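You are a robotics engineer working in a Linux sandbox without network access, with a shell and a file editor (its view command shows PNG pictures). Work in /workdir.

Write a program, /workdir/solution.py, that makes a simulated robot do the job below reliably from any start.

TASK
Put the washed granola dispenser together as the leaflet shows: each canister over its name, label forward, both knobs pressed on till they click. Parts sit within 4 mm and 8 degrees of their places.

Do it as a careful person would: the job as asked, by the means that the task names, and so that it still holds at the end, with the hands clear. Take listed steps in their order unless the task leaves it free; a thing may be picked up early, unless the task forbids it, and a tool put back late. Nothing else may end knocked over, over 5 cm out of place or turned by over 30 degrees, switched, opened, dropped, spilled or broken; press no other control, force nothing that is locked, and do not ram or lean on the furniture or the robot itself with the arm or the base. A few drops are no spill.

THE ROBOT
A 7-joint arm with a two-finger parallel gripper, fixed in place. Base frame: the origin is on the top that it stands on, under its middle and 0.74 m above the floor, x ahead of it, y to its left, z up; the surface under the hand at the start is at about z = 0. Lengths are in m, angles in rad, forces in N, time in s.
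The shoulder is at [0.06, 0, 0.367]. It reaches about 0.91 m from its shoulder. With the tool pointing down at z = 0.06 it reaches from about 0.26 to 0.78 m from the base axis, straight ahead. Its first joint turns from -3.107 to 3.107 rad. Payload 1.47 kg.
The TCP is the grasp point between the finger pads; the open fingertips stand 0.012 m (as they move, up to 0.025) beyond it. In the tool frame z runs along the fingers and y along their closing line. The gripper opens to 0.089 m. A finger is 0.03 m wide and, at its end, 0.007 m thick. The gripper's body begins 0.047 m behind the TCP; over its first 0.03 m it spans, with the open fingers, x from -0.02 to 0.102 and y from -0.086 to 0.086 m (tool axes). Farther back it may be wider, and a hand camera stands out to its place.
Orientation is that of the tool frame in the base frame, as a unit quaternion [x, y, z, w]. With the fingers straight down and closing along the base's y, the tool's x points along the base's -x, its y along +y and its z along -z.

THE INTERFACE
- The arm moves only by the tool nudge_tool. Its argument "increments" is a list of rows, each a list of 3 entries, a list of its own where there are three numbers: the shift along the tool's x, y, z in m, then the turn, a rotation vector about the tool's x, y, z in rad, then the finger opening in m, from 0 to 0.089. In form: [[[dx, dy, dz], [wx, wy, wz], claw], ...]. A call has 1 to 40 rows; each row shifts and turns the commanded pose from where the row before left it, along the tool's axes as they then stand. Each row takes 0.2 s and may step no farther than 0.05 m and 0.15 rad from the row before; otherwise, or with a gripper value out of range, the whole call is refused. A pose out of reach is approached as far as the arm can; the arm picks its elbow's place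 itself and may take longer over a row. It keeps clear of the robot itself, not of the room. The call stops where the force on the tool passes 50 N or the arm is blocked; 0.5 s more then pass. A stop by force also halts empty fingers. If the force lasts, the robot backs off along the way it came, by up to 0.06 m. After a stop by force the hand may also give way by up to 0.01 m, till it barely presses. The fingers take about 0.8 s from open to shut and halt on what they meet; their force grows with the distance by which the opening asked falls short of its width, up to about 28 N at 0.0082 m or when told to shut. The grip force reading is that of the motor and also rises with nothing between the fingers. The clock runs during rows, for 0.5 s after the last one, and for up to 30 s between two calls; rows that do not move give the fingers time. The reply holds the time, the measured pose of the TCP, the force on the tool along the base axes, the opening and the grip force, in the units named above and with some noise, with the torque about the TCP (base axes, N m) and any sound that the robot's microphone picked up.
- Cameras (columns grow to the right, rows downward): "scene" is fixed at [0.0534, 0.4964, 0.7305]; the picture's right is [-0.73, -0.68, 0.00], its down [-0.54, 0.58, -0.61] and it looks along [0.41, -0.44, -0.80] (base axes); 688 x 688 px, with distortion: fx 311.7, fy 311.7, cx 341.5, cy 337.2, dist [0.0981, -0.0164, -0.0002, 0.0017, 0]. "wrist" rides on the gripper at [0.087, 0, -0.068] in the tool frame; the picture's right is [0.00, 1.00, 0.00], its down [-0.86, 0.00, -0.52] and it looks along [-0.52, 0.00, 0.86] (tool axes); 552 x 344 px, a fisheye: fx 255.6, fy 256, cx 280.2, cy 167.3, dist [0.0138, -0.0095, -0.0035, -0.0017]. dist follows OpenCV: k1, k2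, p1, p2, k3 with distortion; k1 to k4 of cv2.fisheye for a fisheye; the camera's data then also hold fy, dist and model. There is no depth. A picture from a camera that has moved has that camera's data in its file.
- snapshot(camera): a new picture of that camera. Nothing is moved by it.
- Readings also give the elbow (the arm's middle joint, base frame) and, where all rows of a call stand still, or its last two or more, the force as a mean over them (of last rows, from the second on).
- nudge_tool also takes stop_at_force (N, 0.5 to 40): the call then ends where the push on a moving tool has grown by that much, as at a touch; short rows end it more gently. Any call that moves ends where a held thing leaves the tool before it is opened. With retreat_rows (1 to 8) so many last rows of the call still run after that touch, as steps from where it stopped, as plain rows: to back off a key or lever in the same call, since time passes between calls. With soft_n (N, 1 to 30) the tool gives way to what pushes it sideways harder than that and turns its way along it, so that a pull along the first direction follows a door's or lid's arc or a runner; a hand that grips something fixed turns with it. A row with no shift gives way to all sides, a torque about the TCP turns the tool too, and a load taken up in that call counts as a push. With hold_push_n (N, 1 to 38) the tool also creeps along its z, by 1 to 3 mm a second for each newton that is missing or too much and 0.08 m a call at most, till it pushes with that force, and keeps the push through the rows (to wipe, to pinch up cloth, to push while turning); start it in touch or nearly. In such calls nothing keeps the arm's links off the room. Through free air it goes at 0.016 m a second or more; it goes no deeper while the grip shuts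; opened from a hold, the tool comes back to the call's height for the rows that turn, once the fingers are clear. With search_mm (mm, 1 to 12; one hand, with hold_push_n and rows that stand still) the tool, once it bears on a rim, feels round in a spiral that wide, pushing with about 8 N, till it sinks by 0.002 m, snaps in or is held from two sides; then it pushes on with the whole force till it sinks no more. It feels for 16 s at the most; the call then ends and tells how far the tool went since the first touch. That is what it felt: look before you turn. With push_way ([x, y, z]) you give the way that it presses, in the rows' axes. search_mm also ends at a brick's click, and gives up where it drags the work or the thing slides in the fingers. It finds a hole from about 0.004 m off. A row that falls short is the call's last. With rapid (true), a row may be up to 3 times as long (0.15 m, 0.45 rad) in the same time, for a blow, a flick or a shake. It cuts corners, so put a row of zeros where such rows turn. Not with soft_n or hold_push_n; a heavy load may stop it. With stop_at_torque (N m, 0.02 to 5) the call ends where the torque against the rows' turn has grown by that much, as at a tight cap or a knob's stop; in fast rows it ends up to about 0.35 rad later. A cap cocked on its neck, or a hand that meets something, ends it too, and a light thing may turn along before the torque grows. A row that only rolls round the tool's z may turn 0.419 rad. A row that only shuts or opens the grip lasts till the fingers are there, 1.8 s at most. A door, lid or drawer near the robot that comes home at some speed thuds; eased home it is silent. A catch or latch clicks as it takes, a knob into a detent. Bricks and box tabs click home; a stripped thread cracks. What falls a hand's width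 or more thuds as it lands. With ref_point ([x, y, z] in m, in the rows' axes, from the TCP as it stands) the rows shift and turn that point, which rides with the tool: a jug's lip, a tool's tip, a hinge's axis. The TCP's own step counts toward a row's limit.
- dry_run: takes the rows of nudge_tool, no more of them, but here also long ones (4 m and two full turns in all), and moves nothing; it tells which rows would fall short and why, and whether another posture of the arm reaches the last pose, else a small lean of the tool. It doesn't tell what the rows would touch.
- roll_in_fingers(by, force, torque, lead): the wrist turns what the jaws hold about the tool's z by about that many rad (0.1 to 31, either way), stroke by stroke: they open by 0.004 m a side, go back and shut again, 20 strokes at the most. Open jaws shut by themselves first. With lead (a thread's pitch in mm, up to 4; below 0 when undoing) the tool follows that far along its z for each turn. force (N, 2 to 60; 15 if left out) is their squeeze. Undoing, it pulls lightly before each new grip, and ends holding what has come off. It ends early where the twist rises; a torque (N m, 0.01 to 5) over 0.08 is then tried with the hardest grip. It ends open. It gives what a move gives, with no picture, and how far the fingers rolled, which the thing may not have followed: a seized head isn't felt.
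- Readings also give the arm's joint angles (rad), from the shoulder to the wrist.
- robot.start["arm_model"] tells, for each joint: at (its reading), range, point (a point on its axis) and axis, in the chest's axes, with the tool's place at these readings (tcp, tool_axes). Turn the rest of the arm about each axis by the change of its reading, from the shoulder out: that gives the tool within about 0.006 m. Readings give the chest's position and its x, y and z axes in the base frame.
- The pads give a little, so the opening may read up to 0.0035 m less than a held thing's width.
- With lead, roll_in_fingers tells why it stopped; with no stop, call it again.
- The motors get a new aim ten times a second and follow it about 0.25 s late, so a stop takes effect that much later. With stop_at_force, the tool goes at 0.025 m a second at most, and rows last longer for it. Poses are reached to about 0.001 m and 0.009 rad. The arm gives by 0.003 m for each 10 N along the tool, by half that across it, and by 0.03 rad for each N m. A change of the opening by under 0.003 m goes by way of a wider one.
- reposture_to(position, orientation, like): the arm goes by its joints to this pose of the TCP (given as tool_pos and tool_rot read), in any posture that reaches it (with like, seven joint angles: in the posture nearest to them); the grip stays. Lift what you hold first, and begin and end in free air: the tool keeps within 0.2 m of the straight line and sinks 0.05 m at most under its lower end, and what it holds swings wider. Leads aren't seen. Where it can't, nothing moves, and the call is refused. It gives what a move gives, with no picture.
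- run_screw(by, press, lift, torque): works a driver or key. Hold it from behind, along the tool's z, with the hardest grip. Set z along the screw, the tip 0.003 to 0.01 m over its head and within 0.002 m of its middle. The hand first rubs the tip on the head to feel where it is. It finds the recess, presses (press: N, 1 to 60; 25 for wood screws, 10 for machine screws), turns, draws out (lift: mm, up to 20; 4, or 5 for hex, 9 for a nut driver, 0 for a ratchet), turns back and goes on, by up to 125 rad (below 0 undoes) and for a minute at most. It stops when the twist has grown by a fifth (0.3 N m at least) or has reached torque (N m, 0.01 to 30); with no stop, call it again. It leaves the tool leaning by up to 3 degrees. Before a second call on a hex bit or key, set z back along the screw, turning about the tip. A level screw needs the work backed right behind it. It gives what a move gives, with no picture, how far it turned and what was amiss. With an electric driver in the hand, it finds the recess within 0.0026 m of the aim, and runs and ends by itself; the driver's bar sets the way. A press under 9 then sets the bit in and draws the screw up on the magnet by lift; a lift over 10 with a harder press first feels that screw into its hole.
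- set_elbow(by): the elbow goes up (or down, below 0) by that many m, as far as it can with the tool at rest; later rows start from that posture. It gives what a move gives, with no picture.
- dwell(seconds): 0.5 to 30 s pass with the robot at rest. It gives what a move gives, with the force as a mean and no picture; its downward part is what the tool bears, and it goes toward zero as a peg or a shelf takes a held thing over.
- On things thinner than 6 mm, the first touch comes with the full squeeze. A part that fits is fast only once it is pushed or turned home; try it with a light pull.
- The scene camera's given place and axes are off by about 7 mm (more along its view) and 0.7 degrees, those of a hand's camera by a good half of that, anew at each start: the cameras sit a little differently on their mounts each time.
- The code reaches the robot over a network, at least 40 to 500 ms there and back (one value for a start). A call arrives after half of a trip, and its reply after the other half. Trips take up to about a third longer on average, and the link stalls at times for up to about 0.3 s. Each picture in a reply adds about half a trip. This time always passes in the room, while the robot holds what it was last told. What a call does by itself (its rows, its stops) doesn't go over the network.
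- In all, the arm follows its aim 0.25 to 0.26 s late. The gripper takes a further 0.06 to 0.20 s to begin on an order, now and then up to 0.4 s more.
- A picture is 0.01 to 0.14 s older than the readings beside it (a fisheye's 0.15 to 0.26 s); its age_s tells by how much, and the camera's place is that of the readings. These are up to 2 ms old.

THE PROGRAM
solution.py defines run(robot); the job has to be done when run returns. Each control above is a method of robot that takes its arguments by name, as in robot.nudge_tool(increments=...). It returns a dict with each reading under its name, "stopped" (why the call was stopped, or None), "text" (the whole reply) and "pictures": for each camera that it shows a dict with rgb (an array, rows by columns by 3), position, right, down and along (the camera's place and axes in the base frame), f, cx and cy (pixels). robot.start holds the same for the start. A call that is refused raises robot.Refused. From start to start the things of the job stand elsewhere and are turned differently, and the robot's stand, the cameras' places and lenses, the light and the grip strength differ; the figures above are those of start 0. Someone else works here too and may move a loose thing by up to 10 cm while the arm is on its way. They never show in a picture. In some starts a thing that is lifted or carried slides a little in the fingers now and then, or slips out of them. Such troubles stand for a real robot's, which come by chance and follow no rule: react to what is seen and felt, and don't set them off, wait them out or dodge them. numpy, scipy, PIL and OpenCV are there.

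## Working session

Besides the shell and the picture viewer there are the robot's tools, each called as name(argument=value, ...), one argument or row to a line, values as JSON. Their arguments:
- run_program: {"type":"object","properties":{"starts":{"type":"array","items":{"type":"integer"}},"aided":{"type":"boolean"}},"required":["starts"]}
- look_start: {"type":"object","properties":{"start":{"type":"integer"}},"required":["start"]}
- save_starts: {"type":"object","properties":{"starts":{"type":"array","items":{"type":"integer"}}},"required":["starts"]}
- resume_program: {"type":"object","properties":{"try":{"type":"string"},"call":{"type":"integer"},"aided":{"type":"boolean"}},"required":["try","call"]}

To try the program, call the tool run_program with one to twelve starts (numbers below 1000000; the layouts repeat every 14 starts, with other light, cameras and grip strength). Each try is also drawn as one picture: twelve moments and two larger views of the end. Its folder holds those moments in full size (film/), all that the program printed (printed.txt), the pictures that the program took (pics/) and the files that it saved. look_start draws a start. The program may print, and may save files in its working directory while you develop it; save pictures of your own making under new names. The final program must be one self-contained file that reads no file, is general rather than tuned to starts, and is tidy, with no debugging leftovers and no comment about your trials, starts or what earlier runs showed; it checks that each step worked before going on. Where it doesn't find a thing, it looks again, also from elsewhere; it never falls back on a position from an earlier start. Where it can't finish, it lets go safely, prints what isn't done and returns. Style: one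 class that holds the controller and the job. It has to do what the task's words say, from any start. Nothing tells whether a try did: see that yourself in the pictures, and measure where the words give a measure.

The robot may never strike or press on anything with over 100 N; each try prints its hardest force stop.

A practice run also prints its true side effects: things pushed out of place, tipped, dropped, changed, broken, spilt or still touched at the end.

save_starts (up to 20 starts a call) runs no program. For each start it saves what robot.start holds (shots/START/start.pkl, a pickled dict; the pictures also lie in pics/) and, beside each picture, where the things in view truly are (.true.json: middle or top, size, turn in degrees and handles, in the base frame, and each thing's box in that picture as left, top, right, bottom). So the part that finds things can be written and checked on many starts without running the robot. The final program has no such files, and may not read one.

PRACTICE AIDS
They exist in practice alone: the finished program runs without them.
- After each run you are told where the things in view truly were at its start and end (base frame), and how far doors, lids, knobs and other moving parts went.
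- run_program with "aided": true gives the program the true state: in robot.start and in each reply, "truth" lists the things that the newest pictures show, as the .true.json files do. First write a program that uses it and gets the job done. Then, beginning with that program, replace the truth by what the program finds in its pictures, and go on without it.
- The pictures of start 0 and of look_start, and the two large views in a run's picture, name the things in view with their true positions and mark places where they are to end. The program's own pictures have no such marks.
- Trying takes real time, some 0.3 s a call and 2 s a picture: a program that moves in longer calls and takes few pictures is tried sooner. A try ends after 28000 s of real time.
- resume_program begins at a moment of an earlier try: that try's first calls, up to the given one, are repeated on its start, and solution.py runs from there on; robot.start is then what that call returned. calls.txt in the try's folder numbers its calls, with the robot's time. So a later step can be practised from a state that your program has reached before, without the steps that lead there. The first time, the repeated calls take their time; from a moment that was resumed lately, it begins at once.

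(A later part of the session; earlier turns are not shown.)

```bash
cd /workdir && sed -n 430,860p src/c_job.py
```

```text
        """Finds the table, whose far edge meets the wall, and the leaflet on it."""
        yaws = (yaw_of(self.stand.pose) - 0.3, yaw_of(self.stand.pose) + 0.3)
        guess = find(views, "table", table_grid(self.stand.pose, 0.04, 0.2, 0.004), 0.006, self.things, yaws=yaws)[0]
        guesses = [new_thing("table", guess.pose @ pose(X * shift)) for shift in np.arange(-0.2, 0.21, 0.025)]
        for guess in guesses:
            refine(views, [guess], [on_table(guess.pose, 0.005, 0.005)], self.things, reaches=(4, 3, 2))
        self.table = max(guesses, key=likeness)
        cells = table_grid(self.table.pose, TABLE_HALF_X, TABLE_HALF_Y, 0.008)
        leaflets = find(views, "leaflet", cells, 0.008, [self.stand], yaws=yaws, tries=3)
        self.things = [self.stand] + [leaflet for leaflet in leaflets[:1] if likeness(leaflet) > 0.6]

    def sweep_table(self, again, seen):
        """Pictures that cover the table; with `again` from closer by and aslant, away from those `seen`."""
        places = ([(x, y) for x in (-0.45, -0.15, 0.15, 0.45) for y in (-0.2, 0.15)] if again
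                  else [(0, -0.19), (-0.3, -0.17), (-0.3, 0.07), (0, 0.09), (0.3, 0.07), (0.3, -0.17)])
        views = []
        jitter = self.random.uniform(-0.04, 0.04, (len(places), 2)) * (again or bool(self.lost_at))
        for point in self.lost_at + [transform(self.table.pose, (x, y, 0)) for x, y in places + jitter]:
            radius = np.linalg.norm(point)
            point = point * np.clip(radius, 0.2 if again else 0.33, 0.8 if again else 0.75) / radius
            views += self.look_at(point, 0.36, (0.6, 0.3, 0.9), seen + views) if again else self.look_at(point, 0.45)
        return views

    def free_cells(self, cells, others):
        """Those of some points on the table where a part could lie."""
        room = np.minimum(self.table_margin(cells), distance_to_boxes(cells + Z * 0.03, np.eye(4), PEDESTAL))
        for other in others:
            room = np.minimum(room, distance_to_boxes(cells + Z * 0.015, other.pose, HULLS[other.kind]) - 0.01
                              if other.kind != "stand" else distance_to_boxes(cells + Z * 0.005, other.pose, HULLS["stand"]))
        return cells[(room > 0.002) & (np.linalg.norm(cells, axis=1) < 0.95)]

    def gather(self, views, fallen):
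        """Adds the missing parts that the pictures show; with `fallen` they may lie in any way."""
        def credit(thing):
            doubts = sum(np.linalg.norm(thing.pose[:3, 3] - place) < 0.015 for place in self.mirages)
            return likeness(thing) * 0.8 ** doubts

        cells = self.free_cells(table_grid(self.table.pose, TABLE_HALF_X, TABLE_HALF_Y, 0.006), self.things)
        if fallen:
            cells = np.vstack([cells, table_grid(self.stand.pose, 0.135, 0.063, 0.006) + Z * 0.0125])
        found = [thing for kind in self.missing()
                 for thing in find(views, kind, cells, 0.006, self.things, RESTS[kind] if fallen else None)]
        for thing in sorted(found, key=credit, reverse=True):
            if (credit(thing) > 0.6 and thing.kind in self.missing()
                    and all(room_between(thing, other) > -0.008 for other in self.things)):
                if thing.kind == "canister":
                    thing.redness = redness(views, transform(thing.pose, MODELS["canister"].colour[1] * MM), self.things)
                self.things.append(thing)

    def survey(self):
        """Finds the table, the stand with its names, and the parts."""
        views = self.find_stand()
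        self.find_furniture(views)
        swept = self.sweep_table(False, [])
        views += swept
        self.mount_error = calibrate(views, self.stand, [])
        self.find_furniture(views)
        self.unexplored_height = HULLS["canister"][..., 2].max()
        middle, close = transform(self.stand.pose, (0, 0, 0.11)), []
        for distance, slant in ((0.3, 0.75), (0.24, 0.5), (0.24, 0.5), (0.24, 0.5), (0.24, 0.5)):
            close += self.look_at(middle, distance, (slant, 0.3), close)
        self.mount_error = calibrate(views + close, self.stand, [])
        if likeness(self.stand) < 0.6:
            raise RuntimeError("the stand does not look as it should")
        self.red_side = max((-1, 1), key=lambda side: redness(
            views + close, transform(self.stand.pose, (upright(22, -36, 106, 123) + X * side * CUP_X / MM) * MM), self.things))
        self.gather(swept + close[:2], fallen=False)
        if self.missing():
            self.gather(swept + self.sweep_table(True, swept), fallen=False)
        self.unexplored_height = 0.0

    def search(self):
        """Looks over the table for parts that are missing, and checks that the others lie as they did."""
        views = []
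        for again in (False, True):
            views += self.sweep_table(again, views)
            self.follow_stand(views)
            for thing in self.loose():
                others = without(self.things, thing)
                refine(views, [thing], [on_table(thing.pose, 0.002, 0.03)], others)
                if thing.seen > 40 and likeness(thing) < 0.55:
                    self.things = others
            self.gather(views, fallen=True)
            if not self.missing():
                break
        self.lost_at = []

    def follow_stand(self, views):
        """Checks where the stand is; if it has been moved, all that is on it moves along."""
        others = without(self.things, self.stand, *self.fitted.values())
        stand = new_thing("stand", self.stand.pose)
        refine(views, [stand], [on_table(stand.pose, 0.001, 0.01)], [*others, *self.fitted.values()])
        if stand.seen > 300 and likeness(stand) < 0.6:
            yaws = (yaw_of(stand.pose) - 0.4, yaw_of(stand.pose) + 0.4)
            guesses = find(views, "stand", table_grid(stand.pose, 0.12, 0.12, 0.004), 0.004, others, yaws=yaws, tries=2)
            stand = max([stand] + [guess for guess in guesses if likeness(guess) > 0.7], key=likeness)
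        change = stand.pose @ inverse(self.stand.pose)
        if gap_between(stand.pose, self.stand.pose)[0] > 0.0015 and likeness(stand) > 0.6:
            for thing in (self.stand, *self.fitted.values()):
                thing.pose = change @ thing.pose

    def follow_part(self, thing):
        """Looks where a loose part lies now, and gives the change of its pose; None if it is not in sight."""
        view, others = self.look(), without(self.things, thing)
        steps = on_table(thing.pose, 0.001, 0.001 / size_of(thing.kind), lift=0.0007)
        here = fit_near([view], thing.kind, [thing.pose], steps, (3, 3, 1, 0, 0, 2),
                        on_table(thing.pose, 0.002, 0.05, lift=0.001), others)
        rest = shifted(thing.pose, -transform(thing.pose, middle_of(thing.kind)) * (1, 1, 0))
        cells = self.free_cells(table_grid(thing.pose, 0.12, 0.12, 0.004), others)
        best = max([here, *find([view], thing.kind, cells, 0.004, others, [rest], tries=3)],
                   key=lambda guess: likeness(guess) + 0.12 * (guess is here))
        if likeness(best) < (0.55 if best is here else 0.7):
            self.mirages.append(thing.pose[:3, 3])
            self.forget(thing, thing.pose)
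            return None
        before, thing.pose = thing.pose, nearest_twin(thing.kind, best.pose, thing.pose)
        thing.pose[2, 3] = before[2, 3]
        return thing.pose @ inverse(before)

    def fits_in_hand(self, views):
        """Two fits of the held part: about where it was last measured, and where it may have slid to."""
        kind, others, tool = self.held.kind, without(self.things, self.held), views[0].tool
        place, rolls = tool @ self.held.in_hand, int(kind == "wheel")
        pivot, along = transform(place, middle_of(kind)), place[:3, 1] if rolls else tool[:3, 0]
        axes, turn = np.column_stack([along, tool[:3, 1], np.cross(along, tool[:3, 1])]), 0.0015 / max(size_of(kind), 0.04)
        steady = fit_near(views, kind, rolls_of(kind, place), freedom(axes, [0.0007] * 3, (0.07, 0, 0.015), pivot),
                          (2, 1, 2, rolls, 0, 1), freedom(axes, [0.0003] * 3, (0.004 + 0.05 * rolls, 0.005, 0.004), pivot), others)
        slid = fit_near(views, kind, rolls_of(kind, place), freedom(axes, (0.0015, 0, 0.0015), (0.07, turn, 0), pivot),
                        (11, 0, 11, rolls, int(0.25 / turn), 0),
                        freedom(axes, (0.002, 0.0005, 0.002), (0.008 + 0.05 * rolls, 0.03, 0.01), pivot), others, tries=4)
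        for fit in (steady, slid) if rolls else ():
            fit.pose = fit.pose @ pose(turn=Y * turn_of(inverse(fit.pose) @ place)[1])
        steady.pose = shifted(steady.pose, (place - steady.pose)[:3, 3] / 2)
        return steady, slid

    def measure_grip(self, view, way):
        """Measures how the held part sits in the fingers; False if that can't be told.

        In doubt the hand moves along `way` for a second picture, with another background."""
        steady, slid = self.fits_in_hand([view])
        if likeness(steady) < max(likeness(slid) - 0.1, 0.78):
            self.feel_way(shifted(self.tool, 0.03 * way))
            second = self.look()
            second.tool, second.camera = view.tool, view.camera
            steady, slid = self.fits_in_hand([view, second])
            self.feel_way(view.tool)
        best = slid if likeness(slid) > max(likeness(steady) + 0.1, 0.7) else steady
        if likeness(best) > 0.6:
            self.held.in_hand = inverse(view.tool) @ best.pose
        return likeness(best) > 0.6

    def has_slid(self):
        steady, slid = self.fits_in_hand([self.look()])
        return likeness(slid) > max(likeness(steady) + 0.15, 0.7)

    def fit_on_stand(self, thing, side, views):
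        """The best fit of a part at its seat or, if it doesn't look right there, askew near it."""
        kind, others, rolls = thing.kind, without(self.things, thing), int(thing.kind == "wheel")
        seat = self.seat(kind, side)
        pivot, turn = transform(seat, middle_of(kind)), 0.0025 / size_of(kind)
        best = fit_near(views, kind, rolls_of(kind, thing.pose), freedom(seat, [0.001] * 3, (0, 0.07, 0.02), pivot),
                        (2, 2, 0, 0, rolls, 1), freedom(seat, (0.001, 0.001, 0.0005), (0.005, 0.005 + 0.05 * rolls, 0.02), pivot),
                        others)
        for pitch in (0, -0.8, -1.6, 0.8, 1.6)[:5 if rolls else 1] if likeness(best) < 0.85 else ():
            start = shifted(seat @ pose(turn=X * pitch), seat[:3, 2] * 0.012)
            pivot = transform(start, middle_of(kind))
            steps = freedom(seat, [0.0025] * 3, [0] * 3, pivot) + freedom(start, [0] * 3, [turn] * 3, pivot)
            astray = fit_near(views, kind, [start], steps, (3, 3, 7, 4, 4, 2), freedom(seat, [0.002] * 3, [0.05] * 3, pivot),
                              others, tries=3)
            if rolls:
                astray.score *= tint(views, astray, others)
            if likeness(astray) > max(likeness(best) + 0.1, 0.72):
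                best = astray
        return best

    # ---- handling

    def take(self, thing, plan):
        """Grips a part and lifts it. It is looked at from above and again between the fingers."""
        path, lift, width = plan.empty.path, plan.loaded.path, plan.site.width
        self.tried_grasps.append(path[0])
        self.grip(width + SLACK)
        self.travel(self.route_to(plan.empty.joints), path[-1])
        try:
            for stops in ((3, 1, 0), ()):
                change = self.follow_part(thing)
                distance, angle = gap_between(path[0], change @ path[0]) if change is not None else (1, 1)
                if distance > (0.006 if stops else 0.003) or angle > 0.14:
                    raise RuntimeError(f"the {thing.kind} is not where it was")
                path, lift = change @ path, change @ lift
                if not all(self.feel_way(path[stop]) for stop in stops):
                    raise RuntimeError(f"the fingers met something on their way to the {thing.kind}")
                self.settle(path[0])
            self.grip(0)
            if abs(self.reading["opening"] - width) > min(0.004, 0.6 * width):
                self.grip(width + SLACK)
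                raise RuntimeError(f"the fingers did not close on the {thing.kind}")
        except RuntimeError:
            self.leave_by(path)
            raise
        self.unfit(thing)
        self.held, thing.site = thing, plan.site
        thing.in_hand = plan.in_hand
        if not self.leave_by(lift):
            raise RuntimeError(f"the {thing.kind} could not be lifted")

    def leave_by(self, path):
        """Goes along the rest of a path. False if stopped."""
        nearest = np.linalg.norm(path[:, :3, 3] - self.tool[:3, 3], axis=1).argmin()
        return all(self.move(path[stop], 0.004 if stop == 1 else 0.012) for stop in (1, 3, 4) if stop >= nearest)

    def put_down(self):
        """Sets the held part down in the open, as upright as the hand can."""
        thing = self.held
        self.measure_grip(self.look(), Z)
        spots, fingers = self.free_spots(thing), box_points(finger_boxes(thing.site.width), 0.05)
        for rest in sorted(RESTS[thing.kind], key=lambda rest: -rest[2, 2]):
            lowest = transform(rest @ inverse(thing.in_hand), fingers)[:, 2].min()
            plan = self.plan_put(thing, shifted(rest, Z * max(0.001 - lowest, 0)), thing.in_hand, thing.site, spots)
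            if lowest > -0.012 and np.isfinite(plan.cost):
                break
        else:
            raise RuntimeError(f"there is no place to set the {thing.kind} down")
        self.travel(self.route_to(plan.loaded.joints), plan.loaded.path[-1])
        for stop, step in ((3, 0.004), (1, 0.004), (0, 0.0015)):
            self.feel_way(plan.loaded.path[stop], step)
        self.held, thing.pose = None, shifted(plan.place, Z * min(lowest - 0.001, 0))
        thing.moves += 1
        self.grip(thing.site.width + SLACK)
        self.leave_by(plan.empty.path)
        self.follow_part(thing)

    def press_home(self, kind, goal, way):
        """Feels a part into its seat from just before it. A knob has to click; the others may sink the last bit."""
        def left():
            return (self.tool - goal)[:3, 3] @ way

        self.clicked = False
        beyond = {"spout": 0.0, "wheel": 0.0, "knob": 0.006}.get(kind, 0.003)
        for force in (4, 6, 8, 10) if kind == "knob" else (3, 4, 5, 5):
            before = left()
            self.move(shifted(self.tool, -way * (before + beyond)), 0.0006 if kind == "knob" else 0.001, touch=force)
            if self.clicked if kind == "knob" else left() < 0.0015:
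                return True
            if force > 3 and before - left() < 0.001 and (kind != "knob" or left() > 0.012):
                break
        if kind != "knob":
            return left() < LAST_BIT[kind]
        self.move(shifted(self.tool, way * 0.003), 0.001)
        return left() < 0.008 and not self.feel_way(shifted(self.tool, way * 0.015), 0.001)

    def insert(self, side):
        """Brings the held part to its seat, lets go of it there and draws back."""
        thing, kind, width = self.held, self.held.kind, self.held.site.width
        plan = self.plan_fit(kind, side, thing.in_hand, thing.site)
        self.travel(self.route_to(plan.joints) if np.isfinite(plan.cost) else None, plan.hover)
        for attempt, probe in enumerate(PROBES[:4] if kind == "knob" and not thing.moves else PROBES):
            view = self.look()
            self.follow_stand([view])
            seat = self.seat(kind, side)
            if not self.measure_grip(view, seat[:3, 2]):
                raise RuntimeError(f"the {kind} does not sit as it should in the fingers")
            fingers = transform(inverse(thing.in_hand), box_points(finger_boxes(width), 0.05))
            if kind != "spout" and any((fingers @ floor[:3]).min() + floor[3] < -0.003 for floor in thing.site.floors):
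                raise RuntimeError(f"the {kind} has slid too deep into the fingers")
            goal, way = seat @ pose(probe) @ plan.spin @ inverse(thing.in_hand), seat[:3, 2]
            goal = shifted(goal, way * self.release_height(kind, goal, width))
            hover, entry = shifted(goal, way * HOVER[kind]), shifted(goal, way * ENTRY[kind])
            if gap_between(self.tool, hover)[0] > 0.03:
                raise RuntimeError("the stand is not where it was")
            self.move(hover, 0.005)
            if self.feel_way(entry):
                self.settle(entry)
                if not (attempt < 3 and self.has_slid()) and self.press_home(kind, goal, way):
                    self.held, thing.pose = None, nearest_twin(kind, seat @ pose(probe) @ plan.spin, seat)
                    self.unchecked = [(thing, side)]
                    self.grip(width + RELEASE)
                    self.move(shifted(self.tool, way * HOVER[kind]), 0.008)
                    return
            if attempt and kind != "spout":
                self.unchecked = [(self.fitted[STEPS[STEPS.index(kind) - 1], side], side)]
            self.move(shifted(self.tool, way * ((hover - self.tool)[:3, 3] @ way)), 0.006)
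        raise RuntimeError(f"the {kind} would not go in")

    def inspect(self, thing, side):
        """Checks a part on the stand from two sides, in doubt from four, and measures the part that carries it."""
        kind, views = thing.kind, [self.look()]
        top = transform(thing.pose, middle_of(kind)) + Z * middle_of(kind)[2]
        for count in (1, 2):
            for _ in range(count):
                views += self.look_at(top, 0.22, (0.3, 0, 0.6), views)
            self.follow_stand(views)
            if kind in ("wheel", "knob", "lid"):
                support = self.fitted[SUPPORTS[kind], side]
                fit = self.fit_on_stand(support, side, views)
                if likeness(fit) > 0.8 and is_seated(fit, self.seat(fit.kind, side)):
                    support.pose = fit.pose
            fit = self.fit_on_stand(thing, side, views)
            if likeness(fit) > 0.8:
                break
        seat, self.unchecked = self.seat(kind, side), []
        self.unfit(thing)
        self.things = without(self.things, thing)
        if likeness(fit) < 0.7:
            self.forget(thing, seat)
            raise RuntimeError(f"no {kind} is seen in its place")
        thing.pose = nearest_twin(kind, fit.pose, seat)
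        self.things.append(thing)
        if not is_seated(thing, seat):
            raise RuntimeError(f"the {kind} does not sit in its place")
        self.fitted[kind, side] = thing

    # ---- the job

    def open_places(self):
        """The places still to be filled, in order; the side farther from the arm comes first."""
        far = 1 if self.stand.pose[:3, 0] @ self.stand.pose[:3, 3] > 0 else -1
        return [(kind, side) for kind in STEPS for side in (far, -far) if (kind, side) not in self.fitted]

    def parts_for(self, kind, side):
        """The loose parts that suit a place: a canister's label has the colour of its name on the stand."""
        parts = [thing for thing in self.loose() if thing.kind == kind]
        if kind != "canister":
            return [thing for thing in parts if self.on_stand(thing)] or parts
        both = sorted((thing for thing in self.things if thing.kind == kind), key=lambda thing: thing.redness)
        return [thing for thing in parts if thing is both[side == self.red_side]] or parts

    def bring_out(self, thing):
        """Moves a part to where it is easier to take, or else a part that is in its way. False if there is no way to."""
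        things, plan = self.things, self.plan_move(thing)
        near = [other for other in without(self.loose(), thing) if room_between(thing, other) < 0.2 and other.moves < 3]
        near.sort(key=lambda other: room_between(thing, other))
        near += [part for (kind, side), part in self.fitted.items()
                 if kind == "canister" and thing.kind == "lid" and ("lid", side) not in self.fitted]
        if plan is None:
            self.things = without(things, *near)
            way = self.plan_move(thing)
            near = [other for other in near if way and self.blocks(other, thing, way)]
            self.things = things
            plan, thing = next(((plan, other) for other in near for plan in [self.plan_move(other)] if plan), (None, None))
        if plan:
            self.take(thing, plan)
            self.put_down()
        return plan is not None

    def blocks(self, other, thing, plan):
        """Whether a thing that was left out of a plan to take a part is in its way."""
        things, self.things = self.things, self.things + [other]
        again = self.rate_table_work(thing, plan.empty.path[:1], plan.in_hand, plan.site)[0]
        self.things = things
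        return again.cost > max(plan.empty.cost, plan.loaded.cost) + 0.5

    def lids_cut_off(self):
        """The lids that would be hard to reach once the canisters stand on the dispenser."""
        things = self.things
        self.things = ([thing for thing in things if thing.kind != "canister"]
                       + [new_thing("canister", self.seat("canister", side)) for side in (-1, 1)])
        lids = [thing for thing in self.loose() if thing.kind == "lid" and not thing.moves]
        plans = [self.plan_grasp(lid, lambda site: [], lambda grasp: fitting_cost("lid", grasp), lambda *_: 0) for lid in lids]
        self.things = things
        return [lid for lid, plan in zip(lids, plans) if plan is None or plan.cost > 2.5]

    def advance(self):
        """Does the next thing that brings the job forward."""
        if self.held:
            return self.put_down()
        if self.unchecked:
            return self.inspect(*self.unchecked[0])
        kind, side = self.open_places()[0]
        if self.lost_at or kind in self.missing():
            self.grip(FULL_OPENING)
            self.search()
        if kind in self.missing():
            side = self.random.choice([at for name, at in self.open_places() if name == kind])
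            thing = new_thing(kind, self.seat(kind, side))
            thing.redness = np.inf if side == self.red_side else -np.inf
            return self.inspect(thing, int(side))
        if kind == "canister" and any(map(self.bring_out, self.lids_cut_off())):
            return None
        plans = [(self.plan_take_and_fit(thing, side), thing) for thing in self.parts_for(kind, side)]
        plan, thing = min(plans, key=lambda pair: pair[0].cost if pair[0] else np.inf)
        if (plan is None or plan.cost > 7 and not thing.moves) and self.bring_out(thing):
            return None
        if plan is None:
            self.mirages.append(thing.pose[:3, 3])
            self.forget(thing, thing.pose)
            raise RuntimeError(f"the {kind} is out of reach")
        self.take(thing, plan)
        return self.insert(side)

    def let_go(self):
        """Lowers a part that is still held onto whatever is under it."""
        if self.held:
            self.move(shifted(self.tool, -Z * self.tool[2, 3]), 0.004, touch=4)
            width, self.held = self.held.site.width, None
            self.grip(width + SLACK)
            self.move(shifted(self.tool, Z * 0.08), 0.008)

    def run(self):
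        tries, setbacks = Counter(), Counter()
        try:
            self.survey()
            while self.open_places() and max(setbacks.values(), default=0) < 8 and sum(tries.values()) < 70:
                place = self.open_places()[0]
                tries[place] += 1
                try:
                    self.advance()
                except (RuntimeError, self.robot.Refused) as setback:
                    print(f"Setback: {setback}.")
                    setbacks[place] += 1
            if self.held:
                self.put_down()
            self.look_at(transform(self.stand.pose, (0, 0, 0.2)), 0.35, (0.5, 0.3, 0))
        except (RuntimeError, self.robot.Refused) as setback:
            print(f"Giving up: {setback}.")
            self.let_go()
        left = [f"{'left' if side < 0 else 'right'} {kind}" for kind in STEPS for side in (-1, 1)
                if (kind, side) not in self.fitted]
        print(f"Not done: {', '.join(left)}." if left else "The dispenser is put together.")


def run(robot):
    Assembler(robot).run()
```

```bash
cd /workdir && cat dev/h5.py dev/f.sh dev/st.py dev/iv.py dev/ed.py dev/sum.sh dev/mk.sh
```

```text
# ======================================================= dev harness
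import pickle,sys,time,traceback,builtins
LOG=open('log.txt','a',buffering=1)
def log(*a): builtins.print(*[np.round(x,3) if isinstance(x,(np.ndarray,float,np.floating)) else x for x in a],file=LOG)
np.set_printoptions(suppress=True,linewidth=200)
KIND={'black spout':'spout','wheel housing':'housing','paddle wheel':'wheel','ribbed knob':'knob','granola canister':'canister','muesli canister':'canister','canister lid':'lid','dispenser stand':'stand','leaflet':'leaflet'}
CENTRE=dict(spout=[0,0,.019],housing=[0,0,.025],wheel=[0,-.01,0],knob=[0,0,.0105],canister=[0,0,.0675],lid=[0,0,.0155],stand=[0,0,.08],leaflet=[0,.0965,.133])
def print(*a):
    log('PRINT',*a)
    if not a[0].startswith('Setback'): builtins.print(*a)
CAP=1150
class Proxy:
    def __init__(s,r): s.r=r; s.start=r.start; s.Refused=r.Refused; s.n=0; s.truth=r.start.get('truth') or []; s.calls=open('calls2.txt','a',buffering=1)
    def __getattr__(s,name):
        def call(**k):
            s.n+=1
            if s.n>CAP: raise KeyError('call cap')
            try: r=getattr(s.r,name)(**k)
            except s.Refused as e: log('   REFUSED',s.n,name,str(e)[:200]); raise
            if name=='snapshot': s.truth=r.get('truth') or []
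            else:
                ex=[l[:90] for l in r['text'].split('\n') if not re.match(r'(t|tool_pos|tool_rot|force|ft_torque|opening|grasp_force|joint angles|elbow|joints allow.*|stopped in.*|chest.*):',l)]
                fr=sys._getframe(1); who=[]
                while fr and len(who)<5:
                    if fr.f_code.co_name not in ('<genexpr>','<listcomp>','send','wrapper'): who.append(fr.f_code.co_name)
                    fr=fr.f_back
                line=[s.n,name,len(k.get('increments',[])),k.get('stop_at_force'),'/'.join(who),'t',r['t'],r['tool_pos'],'F',r['force'],'op',r['opening'],r['grasp_force'],r['stopped'],ex]
                builtins.print(*line,r['joint angles'],file=s.calls)
                if r['stopped'] or 'heard' in r['text']: log('   STOP',*[str(x)[:110] for x in line])
            return r
        return call
class Dev(Assembler):
    n=0
    def __init__(s,robot): super().__init__(Proxy(robot)); s.seen_truth={}
    def dump(s):
        th=[dict(kind=t.kind,pose=t.pose,moves=t.moves,redness=getattr(t,'redness',0),fit=[k for k,v in s.fitted.items() if v is t],held=t is s.held,
                 **({'in_hand':t.in_hand,'as_gripped':t.in_hand,'site':[i for i,x in enumerate(GRIP_SITES[t.kind]) if x is t.site][0]} if t is s.held else {})) for t in s.things]
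        return dict(things=th,table=s.table and s.table.pose,mount_error=s.mount_error,red_side=s.red_side,opening=s.opening,unexplored=s.unexplored_height,reading={k:v for k,v in s.reading.items() if k not in('pictures','truth')})
    def look(s):
        s.heed(s.robot.dwell(seconds=0.5))
        pic=s.robot.snapshot(camera='wrist')['pictures']['wrist']
        fr=sys._getframe(1); who=[]
        while fr and len(who)<2:
            if fr.f_code.co_name not in ('<listcomp>','look_at','<lambda>') and (not who or who[-1]!=fr.f_code.co_name): who.append(fr.f_code.co_name)
            fr=fr.f_back
        s.tag='p%03d_%s'%(s.n,who[0]); s.n+=1
        rec=dict(pic={k:v for k,v in pic.items() if k!='rgb'},png=cv2.imencode('.png',pic['rgb'])[1].tobytes(),tool=s.tool,opening=s.reading['opening'],truth=s.robot.truth,tag=who,state=s.dump(),joints=s.joints,call=s.robot.n)
        pickle.dump(rec,open(s.tag+'.pkl','wb'))
        for t in s.robot.truth: s.seen_truth[t['name'],tuple(np.round(t['centre'],2))]=t
        return make_view(pic,s.tool,s.reading['opening'],s.mount_error)
    def err(s,kind,P,frame=None,truth=None):
        c=transform(P,CENTRE[kind]); T=[t for t in truth or s.robot.truth if KIND.get(t['name'])==kind]
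        if not T: return 'no truth'
        t=min(T,key=lambda t:np.linalg.norm(t['centre']-c)); d=1000*(c-t['centre'])
        if frame is not None: d=d@frame[:3,:3]
        m=360/SYMMETRY[kind]; dy=(np.degrees(yaw_of(P))-t['yaw']+m/2)%m-m/2
        return 'err %s yaw %.1f tilt %.0f/%s'%(np.round(d,1),dy,np.degrees(np.arccos(np.clip(P[2,2],-1,1))),t['tilt'])
    def report(s):
        for t in s.things: log('  ',t.kind,t.pose[:3,3],'like',likeness(t),t.seen,s.err(t.kind,t.pose,truth=list(s.seen_truth.values())),round(getattr(t,'redness',0),2))
    def survey(s):
        t0=time.process_time(); super().survey()
        log('SURVEY t',s.reading['t'],'cpu',time.process_time()-t0,'pics',s.n,'mount',1000*s.mount_error[:3,3],1000*turn_of(s.mount_error),'red',s.red_side,'missing',s.missing())
        log('  table',transform(inverse(s.stand.pose),s.table.pose[:3,3]),np.degrees(yaw_of(inverse(s.stand.pose)@s.table.pose)),likeness(s.table)); s.report()
    def search(s):
        t0=time.process_time(); s.seen_truth={}; log('SEARCH',s.missing(),s.lost_at); super().search(); log('  searched cpu',time.process_time()-t0,'missing',s.missing()); s.report()
    def follow_part(s,t):
        r=super().follow_part(t); log('  ',s.tag,'follow',t.kind,r is not None and 1000*np.linalg.norm(transform(r,t.pose[:3,3])-t.pose[:3,3]),s.err(t.kind,t.pose),'like',*s.last); return r
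    def follow_stand(s,v):
        b=s.stand.pose; super().follow_stand(v)
        if b is not s.stand.pose: log('  ',s.tag,'STAND MOVED',1000*(s.stand.pose-b)[:3,3],s.err('stand',s.stand.pose))
    def fits_in_hand(s,views):
        r=super().fits_in_hand(views); T=views[0].tool if len(views)==1 else s.tool; B=T@inverse(views[0].tool)
        log('  ',s.tag,'hand',len(views),*['%s %.2f %s'%(n,likeness(f),s.err(f.kind,B@f.pose,T).split(' yaw')[0]) for n,f in zip(('steady','slid'),r)],'shift',np.round(1000*(inverse(T)@B@r[1].pose-s.held.in_hand)[:3,3],1),'turn',np.round(np.degrees(gap_between(r[0].pose,r[1].pose)[1]),1)); return r
    def fit_on_stand(s,t,side,views):
        r=super().fit_on_stand(t,side,views); d,a=misfit(t.kind,r.pose,s.seat(t.kind,side))
        log('  ',s.tag,'seated',t.kind,d<0.004 and a<0.1 and likeness(r)>0.8,'misfit',1000*d,np.degrees(a),s.err(t.kind,r.pose,s.stand.pose),'like',likeness(r),len(views)); return r
    def take(s,t,plan):
        log('TAKE',t.kind,t.pose[:3,3],'cost',plan.cost,'lean',int(np.degrees(np.arccos(min(1,-plan.empty.path[0][2,2])))),'t',s.reading['t'],'call',s.robot.n,'cpu',int(time.process_time())); super().take(t,plan); log('   gripped',s.reading['opening'])
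    def put_down(s): log('PUT',s.held.kind); super().put_down()
    def press_home(s,kind,goal,way):
        r=super().press_home(kind,goal,way); log('   press',kind,r,'left',1000*(s.tool-goal)[:3,3]@way,'clicked',s.clicked); return r
    def route_to(s,g):
        t0=time.process_time(); r=super().route_to(g)
        if time.process_time()-t0>3 or r is None: log('   route',r and len(r),time.process_time()-t0)
        return r
    def advance(s):
        log('ADV',s.robot.n)
        pickle.dump(s.dump(),open('s%04d.pkl'%s.robot.n,'wb')); s.last=()
        return super().advance()
_refine=refine; RECENT=[]
def refine(views,things,*a,**k):
    r=_refine(views,things,*a,**k); k.get('reaches',1) and RECENT.append(things[0]); return r
Dev.last=property(lambda s:[[(round(float(likeness(t)),2),t.seen) for t in RECENT[:4]],RECENT.clear() or ''],lambda s,v:RECENT.clear())
_look=Dev.look
Dev.look=lambda s:(RECENT.clear(),_look(s))[1]
def run(robot):
    d=Dev(robot)
    try: d.run()
    except Exception: log(traceback.format_exc()); builtins.print(traceback.format_exc()[-400:])
    log('END t',d.reading['t'],'cpu',time.process_time(),'pics',d.n,'calls',d.robot.n)
f () 
{ 
    awk -v a="call $2 " '$0~a&&/^TAKE/{p=1;next} p&&/^TAKE/{exit} p' runs/$1/log.txt | sed -E 's/nudge_tool //; s#move/press_home/press_home/insert/advance#PH#; s#move/feel_way/[a-z/_]*#FW#; s/stopped in row/row/; s/: the force on the tool changed by as much as was asked.*//' | cut -c1-150 | head -${3:-40}
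}
from vt import *
from kin import Fake
def restore(f,cls=Assembler,start=0):
    S=pickle.load(open(f,'rb')); S=S.get('state',S)
    import re; n=int(re.search(r'start(\d+)',f).group(1))
    R=Fake(pickle.load(open(f'/workdir/shots/{n%14}/start.pkl','rb'))); A=cls(R); A.reading=S['reading']; R.q=A.joints; R.T=A.tool; R.op=A.opening=S['opening']
    A.mount_error=S['mount_error']; A.red_side=S['red_side']; A.unexplored_height=S['unexplored']; A.table=new_thing('table',S['table']) if S['table'] is not None else None
    for t in S['things']:
        n=new_thing(t['kind'],t['pose']); n.moves=t['moves']; n.redness=t['redness']; A.things.append(n)
        for k in t['fit']: A.fitted[k]=n
        if t['held']: A.held=n; n.in_hand=t['in_hand']; n.as_gripped=t["as_gripped"]; n.site=GRIP_SITES[n.kind][t['site']]; R.w=n.site.width
        if n.kind=='stand': A.stand=n
    return A
def at(d,n,cls=Assembler):
    f=glob.glob(f'/workdir/runs/{d}/p{n:03d}_*.pkl')[0]; A=restore(f,cls); return A,rview(f,A.mount_error)
from st import *
# usage: iv.py size cols run:n,n,n ...
ims=[]; size=float(sys.argv[1])
for a in sys.argv[3:]:
    d,ns=a.split(':')
    for n in map(int,ns.split(',')):
        A,v=at(d,n); T=[new_thing(A.held.kind,v.tool@A.held.as_gripped)] if A.held else []
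        if not T and 'follow' in v.name: T=[min(A.loose(),key=lambda t:np.linalg.norm((t.pose-v.tool)[:3,3]))]
        c=T[0].pose[:3,3] if T else transform(v.camera,(0,0,0.22))
        im=draw(v,T,centre=c,size=size,out=330) if size else draw(v,T); cv2.putText(im,d[-2:]+' '+v.name.split('/')[-1][1:12],(3,14),0,0.5,(255,255,0),1); ims.append(im)
mont(ims,'../v/a.png',int(sys.argv[2]),1)
def sub(p,*pairs):
    p='/workdir/src/'+{'a':'a_geometry.py','b':'b_vision.py','c':'c_job.py','h':'../dev/h5.py','k':'../dev/kin.py'}[p]
    s=open(p).read()
    for a,b in zip(pairs[::2],pairs[1::2]):
        assert s.count(a)==1,(s.count(a),a)
        s=s.replace(a,b)
    open(p,'w').write(s)
def cut(p,first,after,new):
    """replace from the text `first` up to (not including) the text `after`"""
    p='/workdir/src/'+{'a':'a_geometry.py','b':'b_vision.py','c':'c_job.py','h':'../dev/h5.py','k':'../dev/kin.py'}[p]
    s=open(p).read(); assert s.count(first)==1,(s.count(first),first); i=s.index(first); j=s.index(after,i+len(first))
    open(p,'w').write(s[:i]+new+s[j:])
#!/bin/bash
# short story of each run
for d in "$@"; do echo "== $d"; grep -E "^SURVEY|^TAKE|^PRINT|^PUT|REFUSED|route None|^SEARCH|^END|MOVED|False left|seated [a-z]* False|Traceback" $d/log.txt | awk '
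/^SURVEY/{sub(/ mount.*red/," red"); printf "%s; ",$0; next}
/^TAKE/{for(i=1;i<=NF;i++){if($i=="cost")c=$(i+1); if($i=="lean")l=$(i+1); if($i=="call")k=$(i+1)}; printf "%s%.1f/%s@%s ",substr($2,1,2),c,l,k; next}
/^PUT/{printf ">put "; next}
/^SEARCH/{printf "[search] "; next}
/press/{printf "[press %.1f] ",$5; next}
/seated/{printf "[unseated %s %s %s] ",$3,$6,$7; next}
/REFUSED/{printf "[refused] "; next}
/MOVED/{printf "[stand moved] "; next}
/route None/{next}
{sub(/PRINT /,""); sub(/Setback: /,""); printf "{%s} ",$0}' | sed -E 's/(\{[^}]*\} )\1+/\1(rep) /g' | cut -c1-${W:-1500}; echo; done
#!/bin/bash
cd /workdir; bash dev/build.sh
if [ "$1" = final ]; then cat src/a_geometry.py src/b_vision.py src/c_job.py > solution.py; else cat src/a_geometry.py src/b_vision.py src/c_job.py dev/h5.py > solution.py; fi
python -c "import solution" && echo built
```

```bash
cd /workdir && source dev/f.sh; W=1800 bash dev/sum.sh runs/017_start20 | sed 's/SURVEY.*missing//'; grep -E "seated housing|press housing|ADV|TAKE" runs/017_start20/log.txt | head -30 | cut -c1-170; f 017_start20 252 40
```

```text
== runs/017_start20
 []; sp0.8/0@50 sp1.0/7@94 ho0.5/7@136 ca1.9/0@179 >put ho2.8/15@212 wh1.0/15@252 [press 22.1] [press 26.8] [press 31.6] [press 25.9] [press 31.4] [press 27.3] [press 26.2] [press 27.8] [press 30.2] [press 28.3] [press 22.8] [press 34.9] [press 25.9] {the wheel would not go in.} >put wh1.0/15@469 {the wheel slipped out of the fingers.} [search] [unseated housing 8.172 10.582] [unseated wheel 2.813 0.608] [unseated housing 7.89 10.505] [unseated wheel 2.86 0.735] {no wheel is seen in its place.} [search] [unseated housing 7.127 5.337] [unseated wheel 3.913 0.961] [unseated housing 7.817 10.473] [unseated wheel 0.861 0.293] {no wheel is seen in its place.} [search]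 [unseated wheel 3.728 0.401] [unseated wheel 2.941 0.782] {no wheel is seen in its place.} [search] [unseated housing 7.551 10.531] [unseated wheel 2.705 0.816] [unseated housing 7.729 10.461] [unseated wheel 3.228 0.373] {no wheel is seen in its place.} [search] [unseated housing 8.34 10.602] [unseated wheel 2.797 0.287] [unseated housing 8.029 10.531] [unseated wheel 2.947 1.075] {no wheel is seen in its place.} [search] [unseated wheel 2.849 0.188] [unseated wheel 2.789 0.312] {no wheel is seen in its place.} {Not done: left wheel, right wheel, left knob, right knob, left canister, right canister, left lid, right lid.} {END t 1724.8 cpu 556.84 pics 193 calls 926} 

ADV 50
TAKE spout [0.567 0.154 0.   ] cost 0.798 lean 0 t 82.7 call 50 cpu 49
ADV 89
ADV 94
TAKE spout [0.455 0.081 0.   ] cost 1.027 lean 7 t 168.5 call 94 cpu 52
ADV 131
ADV 136
TAKE housing [0.578 0.401 0.   ] cost 0.493 lean 7 t 222.9 call 136 cpu 55
   press housing True left 0.19 clicked False
ADV 174
   p032_inspect seated housing True misfit 1.031 0.118 err [ 0.2  0.2 -0.2] yaw 0.1 tilt 0/0 like 1.121 2
ADV 179
TAKE canister [0.174 0.394 0.   ] cost 1.944 lean 0 t 281.3 call 179 cpu 67
ADV 212
TAKE housing [0.142 0.244 0.   ] cost 2.758 lean 15 t 336.1 call 212 cpu 72
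   press housing True left 0.197 clicked False
ADV 247
   p042_inspect seated housing True misfit 0.667 0.394 err [ 0.2 -0.2 -0.1] yaw -0.3 tilt 0/0 like 1.15 2
ADV 252
TAKE wheel [0.647 0.3   0.019] cost 0.979 lean 15 t 391.9 call 252 cpu 75
ADV 451
ADV 464
   p069_inspect seated housing True misfit 2.621 0.314 err [ 0.7  3.5 -4.8] yaw -0.2 tilt 0/10 like 0.888 2
ADV 469
TAKE wheel [0.544 0.164 0.019] cost 0.986 lean 15 t 737.0 call 469 cpu 109
ADV 490
   p089_inspect seated housing False misfit 8.172 10.582 err [ 0.5 -0.5  0.2] yaw 0.0 tilt 11/10 like 1.19 2
   p091_inspect seated housing False misfit 7.89 10.505 err [ 0.5 -0.4 -0.1] yaw 0.0 tilt 11/10 like 1.142 4
ADV 560
   p109_inspect seated housing False misfit 7.127 5.337 err [-0.8  2.1  1.3] yaw 0.4 tilt 5/10 like 1.02 2
   p043_follow_part follow wheel 0.173 err [ 0.4  1.6 -0.6] yaw -0.2 tilt 0/90 like [(0.96, 152), (0.96, 152), (0.87, 150), (0.14, 116)] 
   p044_follow_part follow wheel 0.225 err [ 0.7  1.7 -0.6] yaw 0.0 tilt 0/90 like [(0.87, 152), (0.87, 152), (0.83, 150), (0.46, 186)] 
   gripped 0.008
   p045_insert hand 1 steady 0.92 err [1.1 0.5 1.2] slid 0.93 err [1.  0.9 0.8] shift [-0.2  0.8 -0.2] turn 0.1
   p046_has_slid hand 1 steady 0.80 err [0.4 0.4 1. ] slid 0.88 err [ 0.8  0.4 -0.4] shift [ 0.1  0.2 -1.4] turn 1.3
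   STOP 287 40 3 PH t 443.2 [0.4639, 0.2753, 0.1864] F [-0.2, 0.3, 0.9] op 0.0076 23.7 row 33
   STOP 288 23 4 PH t 444.6 [0.464, 0.2753, 0.1863] F [-0.2, -0.7, -0.3] op 0.0076 24.4 row 4
   press wheel False left 22.12 clicked False
   p047_insert hand 1 steady 0.94 err [0.  0.8 1. ] slid 0.92 err [-0.1  0.8  0.5] shift [-0.4  0.2 -0.4] turn 0.4
   p048_has_slid hand 1 steady 0.93 err [0.6 1.3 1.2] slid 0.94 err [0.5 1.4 0.9] shift [-0.2  0.3 -0.4] turn 0.3
   STOP 300 40 3 PH t 463.8 [0.4631, 0.2767, 0.191] F [-0.1, 0.5, 1.0] op 0.0076 23.8 row 28
   STOP 301 27 4 PH t 465.3 [0.4633, 0.2769, 0.191] F [-0.1, 0.6, 0.4] op 0.0076 24.0 row 4
   press wheel False left 26.812 clicked False
   p049_insert hand 1 steady 0.98 err [0.9 1.1 1.2] slid 0.91 err [1.  1.2 0.6] shift [ 0.1  0.3 -0.5] turn 1.3
   p050_has_slid hand 1 steady 0.93 err [0.2 0.5 0.7] slid 0.94 err [0.3 0.5 0.3] shift [ 0.1  0.1 -0.3] turn 0.3
   STOP 313 40 3 PH t 484.1 [0.4635, 0.2766, 0.1959] F [-0.7, -0.1, 0.4] op 0.0076 24.2 row 23
   STOP 314 32 4 PH t 485.5 [0.4635, 0.2766, 0.1958] F [-0.3, -0.3, 0.5] op 0.0076 23.8 row 4
   press wheel False left 31.61 clicked False
   p051_insert hand 1 steady 0.95 err [0.7 0.3 1.2] slid 0.98 err [0.8 0.2 0.6] shift [ 0.2 -0.1 -0.4] turn 0.1
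   STOP 324 40 3 PH t 499.3 [0.4627, 0.2782, 0.2047] F [0.2, -0.4, 0.9] op 0.0076 23.9 row 12
   STOP 325 40 4 PH t 502.4 [0.4625, 0.2779, 0.1967] F [-0.1, 0.2, -1.0] op 0.0076 23.6 row 12
   STOP 326 33 5 PH t 505.1 [0.4633, 0.2775, 0.191] F [-0.5, 0.2, -0.3] op 0.0076 24.5 row 10
   STOP 327 27 5 PH t 506.9 [0.4632, 0.2779, 0.1901] F [0.1, -0.2, 0.7] op 0.0076 24.1 row 6
   press wheel False left 25.902 clicked False
   p052_insert hand 1 steady 0.57 err [-0.9  1.4  6.7] slid 0.84 err [ 1.2  0.9 -0.2] shift [ 2.7 -0.2 -9.3] turn 10.3
   p053_measure_grip hand 2 steady 0.60 err [-0.1  0.9  6.5] slid 0.88 err [ 1.9  0.4 -0.3] shift [ 2.7 -0.1 -9.3] turn 10.2
   STOP 336 7 4 FW t 524.3 [0.4608, 0.2781, 0.2152] F [-0.3, -0.6, 1.6] op 0.0076 24.1 row 7
   STOP 342 40 3 PH t 532.2 [0.4582, 0.2766, 0.1938] F [0.2, -0.4, 0.2] op 0.0076 23.9 row 14
   STOP 343 32 4 PH t 533.6 [0.4583, 0.2767, 0.1938] F [-0.1, -0.9, 0.7] op 0.0076 23.9 row 4
   press wheel False left 31.389 clicked False
   p054_insert hand 1 steady 0.63 err [1.1 0.1 2.3] slid 0.91 err [0.8 0.2 0.4] shift [-0.9  0.2 -3.8] turn 6.1
   p055_measure_grip hand 2 steady 0.67 err [1.1 1.2 2.3] slid 0.94 err [0.8 1.3 0.5] shift [-0.9  0.2 -3.8] turn 6.5
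   STOP 357 40 3 PH t 558.6 [0.46, 0.2779, 0.1899] F [-0.1, -0.2, 0.1] op 0.0076 24.0 row 25
   STOP 358 28 4 PH t 560.2 [0.4602, 0.2781, 0.1897] F [0.1, 0.4, 0.4] op 0.0076 23.5 row 4
   press wheel False left 27.27 clicked False
   p056_insert hand 1 steady 0.91 err [1.2 0.6 0.2] slid 0.92 err [1.3 0.5 0.3] shift [ 0.1 -0.3  0.6] turn 0.1
   STOP 368 40 3 PH t 575.7 [0.4613, 0.2785, 0.1981] F [0.3, 0.2, 0.7] op 0.0076 23.7 row 19
   STOP 369 36 4 PH t 578.1 [0.4608, 0.2777, 0.1915] F [-0.1, -0.3, -0.8] op 0.0076 23.5 row 9
   STOP 370 29 5 PH t 580.0 [0.4613, 0.2777, 0.1894] F [0.1, 0.0, -0.4] op 0.0076 23.9 row 7
   STOP 371 27 5 PH t 581.4 [0.4614, 0.2778, 0.189] F [-0.4, 0.2, 0.5] op 0.0076 24.0 row 4
```

```bash
cd /workdir/dev && python iv.py 0 3 017_start20:45,46,47,48,52,69
```

```text
(no output)
```

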